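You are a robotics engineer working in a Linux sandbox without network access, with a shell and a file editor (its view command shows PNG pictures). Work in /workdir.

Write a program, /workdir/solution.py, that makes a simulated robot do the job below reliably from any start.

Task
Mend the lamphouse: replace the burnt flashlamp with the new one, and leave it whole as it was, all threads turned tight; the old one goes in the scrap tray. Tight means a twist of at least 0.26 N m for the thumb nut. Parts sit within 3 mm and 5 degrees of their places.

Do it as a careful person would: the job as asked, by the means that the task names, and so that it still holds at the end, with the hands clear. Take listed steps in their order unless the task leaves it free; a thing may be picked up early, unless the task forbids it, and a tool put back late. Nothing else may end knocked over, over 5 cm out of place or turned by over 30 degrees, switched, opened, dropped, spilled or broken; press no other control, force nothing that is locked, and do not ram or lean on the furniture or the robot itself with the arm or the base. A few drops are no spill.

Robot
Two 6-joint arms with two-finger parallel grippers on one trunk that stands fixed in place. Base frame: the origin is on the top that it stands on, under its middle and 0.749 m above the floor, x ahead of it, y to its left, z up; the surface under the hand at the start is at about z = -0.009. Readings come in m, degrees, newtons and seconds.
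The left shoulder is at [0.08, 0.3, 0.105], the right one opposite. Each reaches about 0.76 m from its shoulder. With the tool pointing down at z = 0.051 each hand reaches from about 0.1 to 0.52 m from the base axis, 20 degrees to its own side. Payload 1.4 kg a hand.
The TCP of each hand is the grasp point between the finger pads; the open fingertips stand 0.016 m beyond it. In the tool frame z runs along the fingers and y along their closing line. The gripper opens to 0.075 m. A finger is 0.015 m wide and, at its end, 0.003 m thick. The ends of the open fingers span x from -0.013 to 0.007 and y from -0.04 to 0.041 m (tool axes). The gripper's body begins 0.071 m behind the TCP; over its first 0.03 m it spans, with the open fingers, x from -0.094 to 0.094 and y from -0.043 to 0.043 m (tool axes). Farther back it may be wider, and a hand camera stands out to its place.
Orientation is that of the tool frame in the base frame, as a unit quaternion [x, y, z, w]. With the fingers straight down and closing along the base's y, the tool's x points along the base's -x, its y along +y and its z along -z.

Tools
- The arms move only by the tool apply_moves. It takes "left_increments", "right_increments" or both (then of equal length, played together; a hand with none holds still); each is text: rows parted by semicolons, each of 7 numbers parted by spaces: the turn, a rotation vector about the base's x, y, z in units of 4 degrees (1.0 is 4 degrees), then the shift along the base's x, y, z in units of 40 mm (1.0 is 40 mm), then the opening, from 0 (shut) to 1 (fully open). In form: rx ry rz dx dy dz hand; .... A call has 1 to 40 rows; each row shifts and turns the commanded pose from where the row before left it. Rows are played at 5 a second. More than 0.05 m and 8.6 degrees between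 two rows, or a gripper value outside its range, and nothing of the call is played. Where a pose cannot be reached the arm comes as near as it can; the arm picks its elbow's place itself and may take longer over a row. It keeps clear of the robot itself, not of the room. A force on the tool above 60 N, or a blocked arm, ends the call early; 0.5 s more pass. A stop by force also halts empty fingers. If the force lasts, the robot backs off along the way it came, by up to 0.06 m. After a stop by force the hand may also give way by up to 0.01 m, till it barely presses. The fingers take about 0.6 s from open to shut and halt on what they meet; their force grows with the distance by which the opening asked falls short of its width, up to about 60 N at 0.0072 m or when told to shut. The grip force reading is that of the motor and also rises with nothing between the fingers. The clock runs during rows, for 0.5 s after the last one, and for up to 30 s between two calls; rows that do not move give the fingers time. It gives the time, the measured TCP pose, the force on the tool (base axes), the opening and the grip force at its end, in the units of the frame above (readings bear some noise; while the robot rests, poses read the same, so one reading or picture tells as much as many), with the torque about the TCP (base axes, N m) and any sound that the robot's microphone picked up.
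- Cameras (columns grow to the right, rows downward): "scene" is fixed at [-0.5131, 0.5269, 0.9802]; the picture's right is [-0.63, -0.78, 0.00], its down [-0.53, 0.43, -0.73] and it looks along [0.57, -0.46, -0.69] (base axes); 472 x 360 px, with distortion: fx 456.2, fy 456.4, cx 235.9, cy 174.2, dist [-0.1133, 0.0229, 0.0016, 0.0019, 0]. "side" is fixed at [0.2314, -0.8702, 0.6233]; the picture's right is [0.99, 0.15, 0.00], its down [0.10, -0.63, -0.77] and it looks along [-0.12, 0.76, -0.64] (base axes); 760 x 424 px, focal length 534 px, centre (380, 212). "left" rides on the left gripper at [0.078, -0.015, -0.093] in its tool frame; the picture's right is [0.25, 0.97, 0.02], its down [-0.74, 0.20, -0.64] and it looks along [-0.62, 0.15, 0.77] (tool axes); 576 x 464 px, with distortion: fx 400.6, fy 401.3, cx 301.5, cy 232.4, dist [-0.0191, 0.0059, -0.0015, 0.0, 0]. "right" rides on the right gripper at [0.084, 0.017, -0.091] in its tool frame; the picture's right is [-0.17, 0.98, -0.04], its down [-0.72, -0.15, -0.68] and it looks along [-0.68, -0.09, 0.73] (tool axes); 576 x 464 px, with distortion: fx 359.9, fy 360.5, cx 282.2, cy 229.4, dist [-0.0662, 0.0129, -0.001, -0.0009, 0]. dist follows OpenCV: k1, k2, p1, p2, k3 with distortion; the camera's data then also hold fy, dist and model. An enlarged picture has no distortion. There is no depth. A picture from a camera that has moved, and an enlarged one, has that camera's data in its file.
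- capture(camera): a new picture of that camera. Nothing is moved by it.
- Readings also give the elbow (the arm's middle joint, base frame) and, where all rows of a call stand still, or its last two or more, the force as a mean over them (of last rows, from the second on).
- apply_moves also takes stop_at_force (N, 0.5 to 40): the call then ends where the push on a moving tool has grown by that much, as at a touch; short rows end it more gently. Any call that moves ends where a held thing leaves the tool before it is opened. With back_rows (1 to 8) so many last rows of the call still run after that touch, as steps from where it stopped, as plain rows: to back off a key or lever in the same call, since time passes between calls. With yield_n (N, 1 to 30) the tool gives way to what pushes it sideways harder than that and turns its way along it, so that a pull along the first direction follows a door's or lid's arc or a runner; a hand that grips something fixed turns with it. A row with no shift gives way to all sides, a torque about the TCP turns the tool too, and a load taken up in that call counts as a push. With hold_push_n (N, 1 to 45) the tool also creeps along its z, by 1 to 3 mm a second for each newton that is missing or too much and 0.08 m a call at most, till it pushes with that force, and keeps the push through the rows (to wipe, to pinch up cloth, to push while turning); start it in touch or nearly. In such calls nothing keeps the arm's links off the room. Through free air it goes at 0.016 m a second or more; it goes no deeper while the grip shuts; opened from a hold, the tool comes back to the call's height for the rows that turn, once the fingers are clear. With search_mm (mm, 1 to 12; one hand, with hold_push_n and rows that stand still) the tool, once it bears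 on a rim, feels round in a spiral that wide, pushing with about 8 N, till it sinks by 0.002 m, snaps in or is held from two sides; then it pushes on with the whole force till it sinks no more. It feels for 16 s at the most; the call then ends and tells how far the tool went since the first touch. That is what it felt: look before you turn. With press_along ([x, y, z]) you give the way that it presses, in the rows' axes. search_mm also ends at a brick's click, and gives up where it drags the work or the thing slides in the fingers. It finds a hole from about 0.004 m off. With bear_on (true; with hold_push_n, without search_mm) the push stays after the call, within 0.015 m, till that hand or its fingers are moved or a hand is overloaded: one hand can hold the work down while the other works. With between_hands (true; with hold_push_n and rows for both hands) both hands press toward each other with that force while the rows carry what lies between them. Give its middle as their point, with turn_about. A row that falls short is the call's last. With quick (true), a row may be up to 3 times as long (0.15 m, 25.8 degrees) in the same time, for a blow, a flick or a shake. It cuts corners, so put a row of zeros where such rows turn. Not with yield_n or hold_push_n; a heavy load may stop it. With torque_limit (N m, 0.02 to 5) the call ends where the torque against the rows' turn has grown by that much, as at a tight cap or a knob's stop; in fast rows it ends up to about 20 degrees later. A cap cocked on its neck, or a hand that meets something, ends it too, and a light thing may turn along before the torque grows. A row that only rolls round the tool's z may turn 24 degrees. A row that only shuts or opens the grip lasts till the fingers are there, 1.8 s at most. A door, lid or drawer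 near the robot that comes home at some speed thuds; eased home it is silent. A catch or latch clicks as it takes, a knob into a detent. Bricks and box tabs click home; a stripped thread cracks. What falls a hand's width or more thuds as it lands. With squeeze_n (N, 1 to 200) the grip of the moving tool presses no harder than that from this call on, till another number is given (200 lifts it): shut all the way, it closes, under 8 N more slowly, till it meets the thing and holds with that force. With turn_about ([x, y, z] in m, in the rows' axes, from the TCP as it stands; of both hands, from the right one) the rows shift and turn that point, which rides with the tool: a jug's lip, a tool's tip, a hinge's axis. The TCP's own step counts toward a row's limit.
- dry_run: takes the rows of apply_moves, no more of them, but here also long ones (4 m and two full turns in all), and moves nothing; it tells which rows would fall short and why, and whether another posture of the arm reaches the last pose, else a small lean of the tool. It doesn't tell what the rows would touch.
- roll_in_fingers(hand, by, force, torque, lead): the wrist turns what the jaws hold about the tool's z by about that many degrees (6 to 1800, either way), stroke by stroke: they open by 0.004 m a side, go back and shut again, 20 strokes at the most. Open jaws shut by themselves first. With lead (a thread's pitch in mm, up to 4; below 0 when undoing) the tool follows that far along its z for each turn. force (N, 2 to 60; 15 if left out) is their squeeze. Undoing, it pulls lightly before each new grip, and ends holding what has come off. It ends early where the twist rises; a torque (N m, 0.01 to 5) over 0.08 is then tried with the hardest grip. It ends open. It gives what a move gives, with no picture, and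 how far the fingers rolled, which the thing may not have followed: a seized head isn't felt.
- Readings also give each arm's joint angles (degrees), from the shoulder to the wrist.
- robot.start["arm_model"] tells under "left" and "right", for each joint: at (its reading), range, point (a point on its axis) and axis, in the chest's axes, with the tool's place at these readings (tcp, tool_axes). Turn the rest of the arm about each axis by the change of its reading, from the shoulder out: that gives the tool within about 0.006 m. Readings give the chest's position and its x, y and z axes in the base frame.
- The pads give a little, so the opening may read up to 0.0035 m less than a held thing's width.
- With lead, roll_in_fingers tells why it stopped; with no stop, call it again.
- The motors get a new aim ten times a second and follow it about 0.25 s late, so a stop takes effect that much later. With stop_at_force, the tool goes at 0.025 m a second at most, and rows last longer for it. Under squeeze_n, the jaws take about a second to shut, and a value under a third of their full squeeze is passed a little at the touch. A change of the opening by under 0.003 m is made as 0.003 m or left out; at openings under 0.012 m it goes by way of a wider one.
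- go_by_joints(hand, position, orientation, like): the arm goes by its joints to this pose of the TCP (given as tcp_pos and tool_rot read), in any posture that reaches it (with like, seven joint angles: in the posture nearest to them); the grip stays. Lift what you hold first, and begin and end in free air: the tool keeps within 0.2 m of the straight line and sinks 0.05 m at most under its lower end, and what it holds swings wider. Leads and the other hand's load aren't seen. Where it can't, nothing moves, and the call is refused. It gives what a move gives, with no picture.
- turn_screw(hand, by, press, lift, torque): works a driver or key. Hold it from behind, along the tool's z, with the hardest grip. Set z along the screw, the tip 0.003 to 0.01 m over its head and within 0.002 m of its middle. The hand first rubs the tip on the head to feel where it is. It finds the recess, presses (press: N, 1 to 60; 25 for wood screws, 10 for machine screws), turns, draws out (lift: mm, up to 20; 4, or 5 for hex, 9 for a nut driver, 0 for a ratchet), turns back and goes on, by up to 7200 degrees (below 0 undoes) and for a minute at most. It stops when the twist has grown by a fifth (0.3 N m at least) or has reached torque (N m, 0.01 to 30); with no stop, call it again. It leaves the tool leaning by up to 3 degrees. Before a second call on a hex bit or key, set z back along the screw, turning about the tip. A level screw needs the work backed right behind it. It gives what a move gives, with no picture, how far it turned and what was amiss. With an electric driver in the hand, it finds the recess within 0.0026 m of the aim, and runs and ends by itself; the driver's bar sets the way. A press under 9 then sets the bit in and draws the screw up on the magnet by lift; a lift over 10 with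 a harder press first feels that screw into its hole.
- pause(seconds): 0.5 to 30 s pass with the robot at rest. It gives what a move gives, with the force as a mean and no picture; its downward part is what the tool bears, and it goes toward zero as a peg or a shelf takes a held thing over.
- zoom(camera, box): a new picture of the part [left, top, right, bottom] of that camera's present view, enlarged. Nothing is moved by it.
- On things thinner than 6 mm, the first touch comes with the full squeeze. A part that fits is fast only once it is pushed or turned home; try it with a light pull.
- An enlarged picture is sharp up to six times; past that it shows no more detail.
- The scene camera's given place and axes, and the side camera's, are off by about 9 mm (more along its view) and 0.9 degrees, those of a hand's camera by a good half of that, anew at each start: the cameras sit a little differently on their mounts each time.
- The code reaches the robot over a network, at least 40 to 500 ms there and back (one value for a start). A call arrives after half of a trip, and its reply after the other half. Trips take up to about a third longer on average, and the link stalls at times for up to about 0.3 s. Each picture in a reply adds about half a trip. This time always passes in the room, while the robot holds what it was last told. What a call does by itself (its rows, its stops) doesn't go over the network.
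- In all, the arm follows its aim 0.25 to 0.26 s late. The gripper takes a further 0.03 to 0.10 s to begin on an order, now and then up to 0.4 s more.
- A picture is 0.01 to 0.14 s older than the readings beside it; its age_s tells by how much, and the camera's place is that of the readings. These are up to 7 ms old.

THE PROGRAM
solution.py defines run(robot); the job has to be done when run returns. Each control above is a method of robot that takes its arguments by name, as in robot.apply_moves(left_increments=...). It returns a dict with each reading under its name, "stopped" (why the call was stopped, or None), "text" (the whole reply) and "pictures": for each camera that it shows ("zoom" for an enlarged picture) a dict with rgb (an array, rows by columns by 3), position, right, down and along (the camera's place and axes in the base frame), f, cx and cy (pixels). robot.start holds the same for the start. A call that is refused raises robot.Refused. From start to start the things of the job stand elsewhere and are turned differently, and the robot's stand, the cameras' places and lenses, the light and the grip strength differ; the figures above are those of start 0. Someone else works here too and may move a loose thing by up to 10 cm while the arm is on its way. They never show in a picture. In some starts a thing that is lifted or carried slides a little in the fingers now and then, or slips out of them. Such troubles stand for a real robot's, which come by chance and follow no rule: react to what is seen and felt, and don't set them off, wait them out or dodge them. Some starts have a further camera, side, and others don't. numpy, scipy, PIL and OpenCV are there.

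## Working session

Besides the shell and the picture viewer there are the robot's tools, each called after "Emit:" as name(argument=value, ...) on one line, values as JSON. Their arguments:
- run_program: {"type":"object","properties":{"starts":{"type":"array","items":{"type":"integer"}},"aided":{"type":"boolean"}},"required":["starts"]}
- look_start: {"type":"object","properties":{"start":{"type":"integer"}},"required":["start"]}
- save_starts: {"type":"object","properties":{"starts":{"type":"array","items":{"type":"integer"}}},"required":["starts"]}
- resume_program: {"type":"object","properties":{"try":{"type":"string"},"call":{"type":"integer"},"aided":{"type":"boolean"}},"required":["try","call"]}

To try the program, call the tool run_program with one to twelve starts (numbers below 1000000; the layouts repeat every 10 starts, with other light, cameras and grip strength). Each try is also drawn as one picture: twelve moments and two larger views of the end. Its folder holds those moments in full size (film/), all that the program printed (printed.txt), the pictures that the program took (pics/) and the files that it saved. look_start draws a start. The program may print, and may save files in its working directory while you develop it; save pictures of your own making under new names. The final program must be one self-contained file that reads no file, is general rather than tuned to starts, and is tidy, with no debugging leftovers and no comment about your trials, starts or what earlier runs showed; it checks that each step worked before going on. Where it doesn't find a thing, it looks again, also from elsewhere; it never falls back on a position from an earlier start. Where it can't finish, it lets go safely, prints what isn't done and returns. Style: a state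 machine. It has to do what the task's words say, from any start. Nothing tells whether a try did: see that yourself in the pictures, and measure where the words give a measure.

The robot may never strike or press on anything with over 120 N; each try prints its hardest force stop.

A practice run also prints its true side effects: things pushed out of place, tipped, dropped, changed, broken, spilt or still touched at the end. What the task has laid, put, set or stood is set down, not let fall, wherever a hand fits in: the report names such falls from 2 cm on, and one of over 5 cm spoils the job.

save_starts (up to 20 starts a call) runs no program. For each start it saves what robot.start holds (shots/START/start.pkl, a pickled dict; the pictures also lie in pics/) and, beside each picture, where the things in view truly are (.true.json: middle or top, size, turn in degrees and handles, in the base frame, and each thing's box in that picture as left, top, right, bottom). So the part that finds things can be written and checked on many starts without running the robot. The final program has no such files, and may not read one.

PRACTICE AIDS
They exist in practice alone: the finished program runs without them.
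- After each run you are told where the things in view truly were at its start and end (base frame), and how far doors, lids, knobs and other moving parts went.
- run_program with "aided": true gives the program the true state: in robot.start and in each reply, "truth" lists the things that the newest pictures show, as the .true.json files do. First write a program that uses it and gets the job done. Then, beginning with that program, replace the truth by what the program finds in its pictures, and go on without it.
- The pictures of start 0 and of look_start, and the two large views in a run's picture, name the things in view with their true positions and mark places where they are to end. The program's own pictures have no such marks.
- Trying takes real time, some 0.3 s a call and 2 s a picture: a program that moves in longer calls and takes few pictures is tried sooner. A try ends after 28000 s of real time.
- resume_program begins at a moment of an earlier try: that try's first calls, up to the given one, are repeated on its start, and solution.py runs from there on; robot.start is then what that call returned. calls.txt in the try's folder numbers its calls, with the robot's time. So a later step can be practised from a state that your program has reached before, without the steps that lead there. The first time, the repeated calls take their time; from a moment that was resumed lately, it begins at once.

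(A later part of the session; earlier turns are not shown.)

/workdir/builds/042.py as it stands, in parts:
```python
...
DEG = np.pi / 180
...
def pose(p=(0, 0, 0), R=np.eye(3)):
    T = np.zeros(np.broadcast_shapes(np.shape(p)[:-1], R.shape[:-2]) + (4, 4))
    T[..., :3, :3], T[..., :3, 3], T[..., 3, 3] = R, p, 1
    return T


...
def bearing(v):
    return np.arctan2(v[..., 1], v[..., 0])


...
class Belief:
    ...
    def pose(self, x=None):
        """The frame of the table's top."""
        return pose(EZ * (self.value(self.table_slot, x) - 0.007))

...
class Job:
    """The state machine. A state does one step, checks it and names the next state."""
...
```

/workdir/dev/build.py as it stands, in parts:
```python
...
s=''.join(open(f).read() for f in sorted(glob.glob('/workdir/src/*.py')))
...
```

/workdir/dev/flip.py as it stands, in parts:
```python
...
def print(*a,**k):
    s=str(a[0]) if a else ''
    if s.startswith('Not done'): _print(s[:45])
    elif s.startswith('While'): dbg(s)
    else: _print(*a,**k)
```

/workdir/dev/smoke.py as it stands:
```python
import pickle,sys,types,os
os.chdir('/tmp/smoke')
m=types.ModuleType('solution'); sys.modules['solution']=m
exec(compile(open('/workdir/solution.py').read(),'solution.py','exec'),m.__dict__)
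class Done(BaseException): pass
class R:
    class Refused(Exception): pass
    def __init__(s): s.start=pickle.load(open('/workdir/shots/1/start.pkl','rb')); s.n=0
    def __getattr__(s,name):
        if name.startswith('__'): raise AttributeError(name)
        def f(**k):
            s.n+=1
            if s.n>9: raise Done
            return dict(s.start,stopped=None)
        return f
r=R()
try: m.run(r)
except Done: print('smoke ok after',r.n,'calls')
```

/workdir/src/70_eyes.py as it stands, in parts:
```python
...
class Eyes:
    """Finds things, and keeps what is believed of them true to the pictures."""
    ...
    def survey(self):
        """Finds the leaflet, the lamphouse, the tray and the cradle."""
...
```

```bash
cd /workdir; cat dev/build.py; cat dev/hooks.py | head -80; cat dev/flip.py | head -30
```

```text
import sys,glob,zlib,base64,re,os,shutil
s=''.join(open(f).read() for f in sorted(glob.glob('/workdir/src/*.py')))
for f in sys.argv[1:]:
    if f.endswith('.pkl'): s+='\nBLOB=%r\nNCALL[0]=%s\n'%(base64.b64encode(zlib.compress(open(f,'rb').read())),re.search(r'state(\d+)',f).group(1))
    elif '=' in f: s+='\n'+f+'\n'
    else: s+='\n'+open(f).read()
open('/workdir/solution.py','w').write(s.rstrip()+'\n'); compile(s,'solution.py','exec')
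n=max(int(d[:3]) for d in os.listdir('/workdir/runs'))+1
os.makedirs('/workdir/builds',exist_ok=True); shutil.copy('/workdir/solution.py',f'/workdir/builds/{n:03d}.py'); print('built for run',n)
# ---- dev hooks
import pickle as _pk, time as _tm, os as _os, zlib as _zl, base64 as _b64, traceback as _tb, functools as _ft
np.set_printoptions(precision=1,suppress=True,linewidth=200)
LOG=[]; DBG=open(_os.environ.get('DBG','dbg.txt'),'w'); NCALL=[0]; T0=_tm.time(); SIM=[0]; DEPTH=[0]; JOB=[None]; BLOB=None; STOP=None; OVERLAY=[None]
def dbg(*a):
    print(f'[{NCALL[0]} {SIM[0]:.0f}s]'+' '*DEPTH[0],*a,file=DBG,flush=True)
def _slim(r):
    r=dict(r); r.pop('text',None)
    if r.get('pictures'): r['pictures']={c:{k:v for k,v in d.items() if k!='rgb'} for c,d in r['pictures'].items()}
    return r
class Rec:
    def __init__(s,robot):
        s.r=robot; s.start=robot.start; s.Refused=robot.Refused; s.last=dict(robot.start); LOG.append(('start',{},_slim(robot.start)))
    def __getattr__(s,name):
        if name.startswith('__'): raise AttributeError(name)
        def f(**kw):
            try: r=getattr(s.r,name)(**kw)
            except s.Refused as e:
                NCALL[0]+=1; dbg('REFUSED',name,e); LOG.append((name,kw,{'refused':str(e)})); raise
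            NCALL[0]+=1; LOG.append((name,kw,_slim(r))); s.last.update(r); SIM[0]=r.get('time_s',SIM[0])
            odd={k:v for k,v in r.items() if not k.startswith(('left_','right_','chest','truth','text','pictures','time_s','taken')) and v and 'joints allow' not in k}
            if odd and not (name=='dry_run' and not any('short' in k for k in odd)): dbg('!',name,str(odd)[:230])
            return r
        return f
def dump(): _pk.dump(LOG,open('log.pkl','wb')); dbg('real s',int(_tm.time()-T0),'cpu',int(_tm.process_time()))
def truth(robot,name): return [t for t in robot.last.get('truth',[]) if t['name']==name]
def _name(a):
    if isinstance(a,Arm): return a.side[0].upper()
    if isinstance(a,Thing): return a.name.replace(' ','_')
    if isinstance(a,Belief): return 'table'
    if isinstance(a,(bool,np.bool_)): return str(a)
    if isinstance(a,(float,int,np.floating)): return '%.4g'%a
    return ''
def _trace(cls,*names,after=None):
    for n in names:
        raw=cls.__dict__[n]; fn=raw.__func__ if isinstance(raw,staticmethod) else raw
        def w(*a,_fn=fn,_n=n,**k):
            if not after: dbg(_n,*[x for x in map(_name,a) if x])
            DEPTH[0]+=1
            try: r=_fn(*a,**k)
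            except Trouble as e:
                if not getattr(e,'told',0): dbg('TROUBLE',e); e.told=1
                raise
            finally: DEPTH[0]-=1
            if after: dbg(_n,*[x for x in map(_name,a) if x],'->',_name(r),after(r,*a,**k))
            return r
        setattr(cls,n,staticmethod(w) if isinstance(raw,staticmethod) else w)
_mm=lambda d:np.round(d/spread(1,1),1)
_match=Belief.match
def _m(self,picture,camera,things,screens,within):
    m=_match(self,picture,camera,things,screens,within)
    tag=' '.join(f'{t.name.split()[-1][-5:]}={m.share(t):.2f}/{m.count(t)[1].sum():.0f}' for t in things if m.count(t)[1].sum()>0)
    d=np.zeros(6) if m.x is None else offset(inv(things[0].pose())@camera.pose()@pose((0,0,.13)),inv(things[0].pose(m.x))@camera.pose(m.x)@pose((0,0,.13)))/spread(1,1)
    dbg(f'~fit {camera.name} {m.share():.2f} z={m.surprise:.1f} d={np.linalg.norm(d[:3]):.1f}mm/{np.linalg.norm(d[3:]):.1f} |',tag)
    if OVERLAY[0]: OVERLAY[0](picture,m,tag)
    elif m.x is not None and not _os.environ.get('DBG'):
        d=picture.__dict__.setdefault('fits',{}); key=things[0].name
        if key not in d or m.merit()>d[key][0]+3:
            d[key]=(m.merit(),[(o.pixels,o.support()) for o in m.lines if o.count],tag); im=np.clip(picture.rgb,0,255).astype(np.uint8)
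            for _,ls,_ in d.values():
                for px,su in ls:
                    for p,v in zip(px,su): cv2.circle(im,tuple(int(round(x*8)) for x in p),6,(0,255,0) if v>0.2 else (255,0,255),-1,cv2.LINE_AA,3)
            cv2.putText(im,f'{NCALL[0]} '+' '.join(v[2] for v in d.values()),(3,12),0,0.38,(255,255,0),1)
            cv2.imwrite(f'o{NCALL[0]:04d}{camera.name[0]}.jpg',im[:,:,::-1],[cv2.IMWRITE_JPEG_QUALITY,85])
    return m
Belief.match=_m
_trace(Eyes,'overview','inspect','acquaint','find','survey','take_vantage')
_trace(Eyes,'spot',after=lambda r,s,v,t,*a:(t.pose()[:3,3]/MM,round(bearing(t.pose()[:,0])/DEG)) if r else '')
_trace(Room,'go','rest')
_trace(Hands,'approach','refind','straddle','pick','lay','insert','release','back_off','place','bring','set_aside')
_trace(Hands,'clasp',after=lambda r,s,a,p:'gap %.1f of %.1f'%(a.gap/MM,p.width*p.scale()/MM))
_trace(Hands,'adopt',after=lambda r,s,a,p,t,h:f'hold {_mm(offset(spin(EX,np.pi),a.hold()))} q {a.q/DEG}')
_trace(Hands,'draw_up',after=lambda r,s,a,*x,**k:'push %.1f'%a.push())
_trace(Hands,'touch_down',after=lambda r,a,t:f'push {a.push():.1f} off {_mm(offset(t,a.pose()))}')
_trace(Hands,'wriggle',after=lambda r,a,*x,**k:f'z {a.pose()[2,3]/MM:.1f}')
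_trace(Arm,'settle',after=lambda r,a,t,**k:_mm(offset(t,a.pose())))
_trace(Spanner,'undo','run_down','draw_to','regrip','loosen')
_trace(Spanner,'let_go',after=lambda r,s:'')
def _body(rb):
    return ['TRUE %s %s tilt %s'%(np.round(np.array(t['centre'][:2])/MM),t['yaw'],t['tilt']) for t in truth(rb,'lamphouse body')]
# scenario: the parked hood is turned upside down first (by lying to the belief), then the job goes on
DONE=[]
_su=Hands.stand_up
def _su2(self,part):
    if part is self.room.hood and JOB[0].state==9 and part.parent is self.belief:
        while len(DONE)<4 and part.tilt<3 and 9 not in DONE:
            DONE.append(1); true=part.tilt; part.tilt=-part.tilt if part.tilt else np.pi
            try: self.tip_back(part,20)
            except Trouble as e:
                if part.parent is self.belief and 'no hand' in str(e): part.tilt=true; DONE.append(9)
                raise
        if 9 not in DONE: dbg('FORCED',round(part.tilt/DEG))
        DONE.append(9)
    _su(self,part)
Hands.stand_up=_su2
_ls=Hands.let_sink
def _ls2(self,arm,part):
    t=part.tilt; _ls(self,arm,part)
    dbg('SUNK',round(t/DEG),'->',round(part.tilt/DEG),[t['tilt'] for t in truth(arm.robot,part.name)])
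Hands.let_sink=_ls2
_print=print
def print(*a,**k):
    s=str(a[0]) if a else ''
    if s.startswith('Not done'): _print(s[:45])
    elif s.startswith('While'): dbg(s)
    else: _print(*a,**k)
```

```bash
cd /workdir; cat > dev/surv.py <<'E'
# scenario: survey only, tells each overview's outcome
Job.STATES=Job.STATES[:1]
_ag=Eyes.agree
def _ag2(s,views,thing):
    r=_ag(s,views,thing); print('overview J1 %.0f'%(s.room.arms[0].q[0]/DEG),r); return r
Eyes.agree=_ag2
def run(robot):
    job=Job(robot); job.survey(); T=job.room.leaflet.pose(); print('leaflet',T[:2,3].round(3),round(bearing(T[:,0])/DEG))
E
python3 dev/build.py dev/surv.py; python3 dev/smoke.py
```

```text
built for run 43
smoke ok after 10 calls
```

Emit:
run_program(starts=[43,47,63,109,143,164], aided=true)

```text
start 43: the program ran to its end; ended at 73 s after 47 calls; force stops 0; side effects: none; picture: runs/043_start43/film.png
truly, at the start (base frame, m): lamphouse body middle [0.16, 0.123, 0.04], turned -100.0 degrees; new flashlamp middle [0.212, 0.374, 0.018], turned 72.0 degrees; reflector hood middle [0.16, 0.123, 0.048], turned -100.0 degrees; clamp plate middle [0.16, 0.123, 0.073], turned -100.0 degrees; thumb nut middle [0.175, 0.213, 0.082], turned 171.0 degrees; thumb nut middle [0.145, 0.033, 0.08], turned -100.0 degrees; scrap top [0.18, -0.135, 0.0], turned -96.0 degrees; lamp cradle middle [0.213, 0.374, 0.007], turned -108.0 degrees; leaflet middle [0.389, 0.102, 0.129], turned -101.0 degrees; scrap tray middle [0.18, -0.135, 0.01], turned -96.0 degrees; leaflet middle [0.595, 0.117, 0.129], turned 79.0 degrees; white flat box left front ear middle [0.703, -0.098, -0.002], turned to -0.0 degrees (shut 90.0, open 0.0); white tray middle [0.67, -0.544, 0.011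], turned 52.0 degrees; grating case middle [0.774, -0.256, 0.011], turned -160.0 degrees; yellow coax plug middle [0.057, -0.498, 0.003], turned -101.0 degrees; white flat box inner wall middle [0.792, -0.174, -0.002], turned to 0.0 degrees (shut 90.0, open 0.0)
truly, at the end (base frame, m): lamphouse body middle [0.16, 0.123, 0.04], turned -100.0 degrees; new flashlamp middle [0.212, 0.374, 0.018], turned 72.0 degrees; reflector hood middle [0.16, 0.123, 0.048], turned -100.0 degrees; clamp plate middle [0.16, 0.123, 0.073], turned -100.0 degrees; thumb nut middle [0.175, 0.213, 0.082], turned 171.0 degrees; thumb nut middle [0.145, 0.033, 0.08], turned -100.0 degrees; scrap top [0.18, -0.135, 0.0], turned -96.0 degrees; lamp cradle middle [0.213, 0.374, 0.007], turned -108.0 degrees; yellow coax plug middle [0.057, -0.498, 0.003], turned -101.0 degrees; yellow coax plug middle [0.047, -0.549, 0.003], turned -101.0 degrees; yellow coax lead middle [-0.05, -0.503, -0.001]; leaflet middle [0.389, 0.102, 0.129], turned -101.0 degrees; scrap tray middle [0.18, -0.135, 0.01], turned -96.0 degrees
truly, parts that move: white flat box left front ear turns from 90 (shut) to 0 (open) degrees: -0 at the start, -0 to -0 on the way, -0 at the end; white flat box inner wall turns from 90 (shut) to 0 (open) degrees: 0 at the start, 0 to 0 on the way, 0 at the end
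overview J1 42 False
overview J1 29 True
leaflet [0.407 0.104] -101

start 47: the program ran to its end; ended at 73 s after 47 calls; force stops 0; side effects: none; picture: runs/043_start47/film.png
truly, at the start (base frame, m): lamphouse body middle [0.135, 0.062, 0.032], turned -102.0 degrees; new flashlamp middle [0.196, 0.397, 0.011], turned 110.0 degrees; reflector hood middle [0.135, 0.062, 0.04], turned -102.0 degrees; clamp plate middle [0.135, 0.062, 0.064], turned -102.0 degrees; thumb nut middle [0.154, 0.147, 0.071], turned -102.0 degrees; thumb nut middle [0.116, -0.024, 0.072], turned 102.0 degrees; scrap top [0.207, -0.234, -0.005], turned -93.0 degrees; lamp cradle middle [0.196, 0.396, 0.001], turned -70.0 degrees; scrap tray middle [0.207, -0.234, 0.005], turned -93.0 degrees; leaflet middle [0.373, 0.061, 0.123], turned -91.0 degrees; leaflet middle [0.573, 0.112, 0.123], turned 89.0 degrees; white tray middle [0.773, -0.471, 0.007], turned 89.0 degrees; grating case middle [0.814, -0.25, 0.005], turned 125.0 degrees
truly, at the end (base frame, m): lamphouse body middle [0.135, 0.062, 0.032], turned -102.0 degrees; new flashlamp middle [0.196, 0.397, 0.011], turned 110.0 degrees; reflector hood middle [0.135, 0.062, 0.04], turned -102.0 degrees; clamp plate middle [0.135, 0.062, 0.064], turned -102.0 degrees; thumb nut middle [0.154, 0.147, 0.071], turned -102.0 degrees; thumb nut middle [0.116, -0.024, 0.072], turned 102.0 degrees; scrap top [0.207, -0.234, -0.005], turned -93.0 degrees; lamp cradle middle [0.196, 0.396, 0.001], turned -70.0 degrees; yellow coax plug middle [0.155, -0.59, -0.002], turned -91.0 degrees; yellow coax plug middle [0.154, -0.642, -0.002], turned -91.0 degrees; yellow coax lead middle [0.051, -0.614, -0.007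]; scrap tray middle [0.207, -0.234, 0.005], turned -93.0 degrees; leaflet middle [0.373, 0.061, 0.123], turned -91.0 degrees; leaflet middle [0.573, 0.112, 0.123], turned 89.0 degrees
truly, parts that move: white flat box left front ear turns from 90 (shut) to 0 (open) degrees: -0 at the start, -0 to -0 on the way, -0 at the end
overview J1 41 False
overview J1 30 True
leaflet [0.386 0.061] -91

start 63: the program ran to its end; ended at 79 s after 52 calls; force stops 0; side effects: none; picture: runs/043_start63/film.png
truly, at the start (base frame, m): lamphouse body middle [0.16, 0.123, 0.04], turned -100.0 degrees; new flashlamp middle [0.212, 0.374, 0.018], turned 72.0 degrees; reflector hood middle [0.16, 0.123, 0.048], turned -100.0 degrees; clamp plate middle [0.16, 0.123, 0.073], turned -100.0 degrees; thumb nut middle [0.175, 0.213, 0.082], turned 171.0 degrees; thumb nut middle [0.145, 0.033, 0.08], turned -100.0 degrees; scrap top [0.18, -0.135, 0.0], turned -96.0 degrees; lamp cradle middle [0.213, 0.374, 0.007], turned -108.0 degrees; leaflet middle [0.389, 0.102, 0.129], turned -101.0 degrees; scrap tray middle [0.18, -0.135, 0.01], turned -96.0 degrees; leaflet middle [0.595, 0.117, 0.129], turned 79.0 degrees; white flat box left front ear middle [0.703, -0.098, -0.002], turned to -0.0 degrees (shut 90.0, open 0.0); white tray middle [0.67, -0.544, 0.011], turned 52.0 degrees; grating case middle [0.774, -0.256, 0.011], turned -160.0 degrees; yellow coax plug middle [0.057, -0.498, 0.003], turned -101.0 degrees; white flat box inner wall middle [0.792, -0.174, -0.002], turned to 0.0 degrees (shut 90.0, open 0.0)
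truly, at the end (base frame, m): lamphouse body middle [0.16, 0.123, 0.04], turned -100.0 degrees; new flashlamp middle [0.212, 0.374, 0.018], turned 72.0 degrees; reflector hood middle [0.16, 0.123, 0.048], turned -100.0 degrees; clamp plate middle [0.16, 0.123, 0.073], turned -100.0 degrees; thumb nut middle [0.175, 0.213, 0.082], turned 171.0 degrees; thumb nut middle [0.145, 0.033, 0.08], turned -100.0 degrees; scrap top [0.18, -0.135, 0.0], turned -96.0 degrees; lamp cradle middle [0.213, 0.374, 0.007], turned -108.0 degrees; yellow coax plug middle [0.057, -0.498, 0.003], turned -101.0 degrees; yellow coax plug middle [0.047, -0.549, 0.003], turned -101.0 degrees; yellow coax lead middle [-0.05, -0.503, -0.001]; leaflet middle [0.389, 0.102, 0.129], turned -101.0 degrees; scrap tray middle [0.18, -0.135, 0.01], turned -96.0 degrees
truly, parts that move: white flat box left front ear turns from 90 (shut) to 0 (open) degrees: -0 at the start, -0 to -0 on the way, -0 at the end; white flat box inner wall turns from 90 (shut) to 0 (open) degrees: 0 at the start, 0 to 0 on the way, 0 at the end
overview J1 42 False
overview J1 30 False
overview J1 18 True
leaflet [0.402 0.104] -101

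start 109: the program ran to its end; ended at 69 s after 47 calls; force stops 0; side effects: none; picture: runs/043_start109/film.png
truly, at the start (base frame, m): lamphouse body middle [0.236, 0.177, 0.037], turned -107.0 degrees; new flashlamp middle [0.23, 0.421, 0.015], turned 56.0 degrees; reflector hood middle [0.236, 0.177, 0.045], turned -107.0 degrees; clamp plate middle [0.236, 0.177, 0.07], turned -107.0 degrees; thumb nut middle [0.262, 0.264, 0.078], turned 35.0 degrees; thumb nut middle [0.209, 0.09, 0.078], turned 35.0 degrees; scrap top [0.168, -0.105, -0.002], turned -105.0 degrees; lamp cradle middle [0.23, 0.421, 0.005], turned -124.0 degrees; leaflet middle [0.395, 0.125, 0.127], turned -105.0 degrees; scrap tray middle [0.168, -0.105, 0.007], turned -105.0 degrees; white tray middle [0.627, -0.511, 0.008], turned 103.0 degrees; leaflet middle [0.601, 0.127, 0.127], turned 75.0 degrees; grating case middle [0.732, -0.283, 0.008], turned 138.0 degrees; white flat box left front ear middle [0.696, -0.094, -0.005], turned to -0.0 degrees (shut 90.0, open 0.0); white flat box inner wall middle [0.78, -0.175, -0.005], turned to 0.0 degrees (shut 90.0, open 0.0); white flat box wall top middle [0.787, -0.148, -0.005], turned to -0.0 degrees (shut 90.0, open 0.0)
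truly, at the end (base frame, m): lamphouse body middle [0.236, 0.177, 0.037], turned -107.0 degrees; new flashlamp middle [0.23, 0.421, 0.015], turned 56.0 degrees; reflector hood middle [0.236, 0.177, 0.045], turned -107.0 degrees; clamp plate middle [0.236, 0.177, 0.07], turned -107.0 degrees; thumb nut middle [0.262, 0.264, 0.078], turned 35.0 degrees; thumb nut middle [0.209, 0.09, 0.078], turned 35.0 degrees; scrap top [0.168, -0.105, -0.002], turned -105.0 degrees; lamp cradle middle [0.23, 0.421, 0.005], turned -124.0 degrees; yellow coax plug middle [0.027, -0.455, 0.001], turned -105.0 degrees; yellow coax plug middle [0.014, -0.505, 0.001], turned -105.0 degrees; leaflet middle [0.395, 0.125, 0.127], turned -105.0 degrees; scrap tray middle [0.168, -0.105, 0.007], turned -105.0 degrees; leaflet middle [0.601, 0.127, 0.127], turned 75.0 degrees
truly, parts that move: white flat box left front ear turns from 90 (shut) to 0 (open) degrees: -0 at the start, -0 to -0 on the way, -0 at the end; white flat box inner wall turns from 90 (shut) to 0 (open) degrees: 0 at the start, 0 to 0 on the way, 0 at the end; white flat box wall top turns from 90 (shut) to 0 (open) degrees: -0 at the start, -0 to -0 on the way, -0 at the end
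overview J1 42 False
overview J1 30 True
leaflet [0.392 0.127] -104

start 143: the program ran to its end; ended at 90 s after 62 calls; force stops 0; side effects: none; picture: runs/043_start143/film.png
truly, at the start (base frame, m): lamphouse body middle [0.16, 0.123, 0.04], turned -100.0 degrees; new flashlamp middle [0.212, 0.374, 0.018], turned 72.0 degrees; reflector hood middle [0.16, 0.123, 0.048], turned -100.0 degrees; clamp plate middle [0.16, 0.123, 0.073], turned -100.0 degrees; thumb nut middle [0.175, 0.213, 0.082], turned 171.0 degrees; thumb nut middle [0.145, 0.033, 0.08], turned -100.0 degrees; scrap top [0.18, -0.135, 0.0], turned -96.0 degrees; lamp cradle middle [0.213, 0.374, 0.007], turned -108.0 degrees; leaflet middle [0.389, 0.102, 0.129], turned -101.0 degrees; scrap tray middle [0.18, -0.135, 0.01], turned -96.0 degrees; leaflet middle [0.595, 0.117, 0.129], turned 79.0 degrees; white tray middle [0.67, -0.544, 0.011], turned 52.0 degrees; grating case middle [0.774, -0.256, 0.011], turned -160.0 degrees; yellow coax plug middle [0.057, -0.498, 0.003], turned -101.0 degrees; white flat box inner wall middle [0.792, -0.174, -0.002], turned to 0.0 degrees (shut 90.0, open 0.0)
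truly, at the end (base frame, m): lamphouse body middle [0.16, 0.123, 0.04], turned -100.0 degrees; new flashlamp middle [0.212, 0.374, 0.018], turned 72.0 degrees; reflector hood middle [0.16, 0.123, 0.048], turned -100.0 degrees; clamp plate middle [0.16, 0.123, 0.073], turned -100.0 degrees; thumb nut middle [0.175, 0.213, 0.082], turned 171.0 degrees; thumb nut middle [0.145, 0.033, 0.08], turned -100.0 degrees; scrap top [0.18, -0.135, 0.0], turned -96.0 degrees; lamp cradle middle [0.213, 0.374, 0.007], turned -108.0 degrees; yellow coax plug middle [0.057, -0.498, 0.003], turned -101.0 degrees; yellow coax plug middle [0.047, -0.549, 0.003], turned -101.0 degrees; yellow coax lead middle [-0.05, -0.503, -0.001]; leaflet middle [0.389, 0.102, 0.129], turned -101.0 degrees; scrap tray middle [0.18, -0.135, 0.01], turned -96.0 degrees
truly, parts that move: white flat box inner wall turns from 90 (shut) to 0 (open) degrees: 0 at the start, 0 to 0 on the way, 0 at the end; white flat box left front ear turns from 90 (shut) to 0 (open) degrees: -0 at the start, -0 to -0 on the way, -0 at the end
overview J1 41 False
overview J1 30 False
overview J1 17 True
leaflet [0.402 0.103] -102

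start 164: the program ran to its end; ended at 62 s after 42 calls; force stops 0; side effects: none; picture: runs/043_start164/film.png
truly, at the start (base frame, m): 
truly, at the end (base frame, m): lamphouse body middle [0.217, 0.112, 0.035], turned -97.0 degrees; new flashlamp middle [0.277, 0.337, 0.015], turned 78.0 degrees; reflector hood middle [0.217, 0.112, 0.042], turned -97.0 degrees; clamp plate middle [0.217, 0.112, 0.064], turned -97.0 degrees; thumb nut middle [0.226, 0.192, 0.071], turned 100.0 degrees; thumb nut middle [0.208, 0.031, 0.071], turned 137.0 degrees; scrap top [0.189, -0.206, 0.0], turned -94.0 degrees; lamp cradle middle [0.277, 0.338, 0.006], turned -102.0 degrees; yellow coax plug middle [0.076, -0.575, 0.003], turned -100.0 degrees; yellow coax plug middle [0.067, -0.626, 0.003], turned -100.0 degrees; yellow coax lead middle [-0.03, -0.583, -0.001]; scrap tray middle [0.189, -0.206, 0.009], turned -94.0 degrees; leaflet middle [0.389, 0.035, 0.129], turned -100.0 degrees
overview J1 42 True
leaflet [0.389 0.045] -98
```

```bash
cd /workdir; cp builds/final_v8.py solution.py
```

```text
(no output)
```

```bash
cd /workdir; python3 dev/build.py; python3 dev/smoke.py; cp solution.py builds/final_v9.py; rm -rf src_v9; cp -r src src_v9; grep -cE 'dbg|truth|open\(' solution.py; awk 'length>120' solution.py | wc -l; diff builds/final_v8.py solution.py; tail -4 solution.py
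```

```text
built for run 44
smoke ok after 10 calls
0
0
1457c1457
<     def overview(self):
---
>     def overview(self, inward=OVERVIEW[0]):
1459a1460
>             risen, goal = [np.append(swivel, OVERVIEW[1:]) for swivel in (arm.q[0], inward)]
1461c1462
<                 self.room.go(arm, OVERVIEW)
---
>                 self.room.go(arm, goal)
1463,1464c1464
<                 risen = np.concatenate([arm.q[:1], OVERVIEW[1:]])
<                 arm.follow(np.vstack([self.room.stretch(arm, arm.q, risen), self.room.stretch(arm, risen, OVERVIEW)]))
---
>                 arm.follow(np.vstack([self.room.stretch(arm, arm.q, risen), self.room.stretch(arm, risen, goal)]))
1603a1604,1629
>     def confirm(self, views, thing):
>         """Fits a thing to each view that shows it clearly. Gives the merits of those fits."""
>         merits = []
>         for view in views:
>             match = self.match(view.picture, view.camera, self.room.pile(thing))
>             if match.good(0.6) and match.merit() > 4:
>                 match.accept()
>                 merits.append(match.merit())
>         return merits
> 
>     def agree(self, views, thing):
>         """Puts a thing where it fits all these views best, if two or more show it there. Tells whether they do."""
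>         belief, found = self.belief, []
>         before = belief.x, belief.P
>         for k, place in [(k, place) for k, view in enumerate(views) for _, place in view.guesses(thing)]:
>             self.suppose(thing, place, thing.rests[0])
>             merits = self.confirm(views[k:] + views[:k], thing)
>             if len(merits) > 1:
>                 found.append((sum(merits), place, belief.x, belief.P))
>             belief.x, belief.P = before
>         if found:
>             _, thing.base, belief.x, belief.P = max(found, key=lambda each: each[0])
>         else:
>             thing.parent = None
>         return bool(found)
> 
1610,1611c1636,1642
<             views = self.overview()
<             for thing in (room.leaflet, room.body, room.tray, room.cradle):
---
>             sought = [room.leaflet, room.body, room.tray, room.cradle]
>             for share in (1, 0.7, 0.4, 1):
>                 views = self.overview(share * OVERVIEW[0])
>                 if self.agree(views, room.leaflet):
>                     sought.remove(room.leaflet)
>                     break
>             for thing in sought:
1614,1617c1645
<                 for view in [view for view in views if first and view is not first]:
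<                     match = self.match(view.picture, view.camera, room.pile(thing))
<                     if match.good(0.6) and match.merit() > 4:
<                         match.accept()
---
>                 self.confirm([view for view in views if first and view is not first], thing)


def run(robot):
    Job(robot).run()
```

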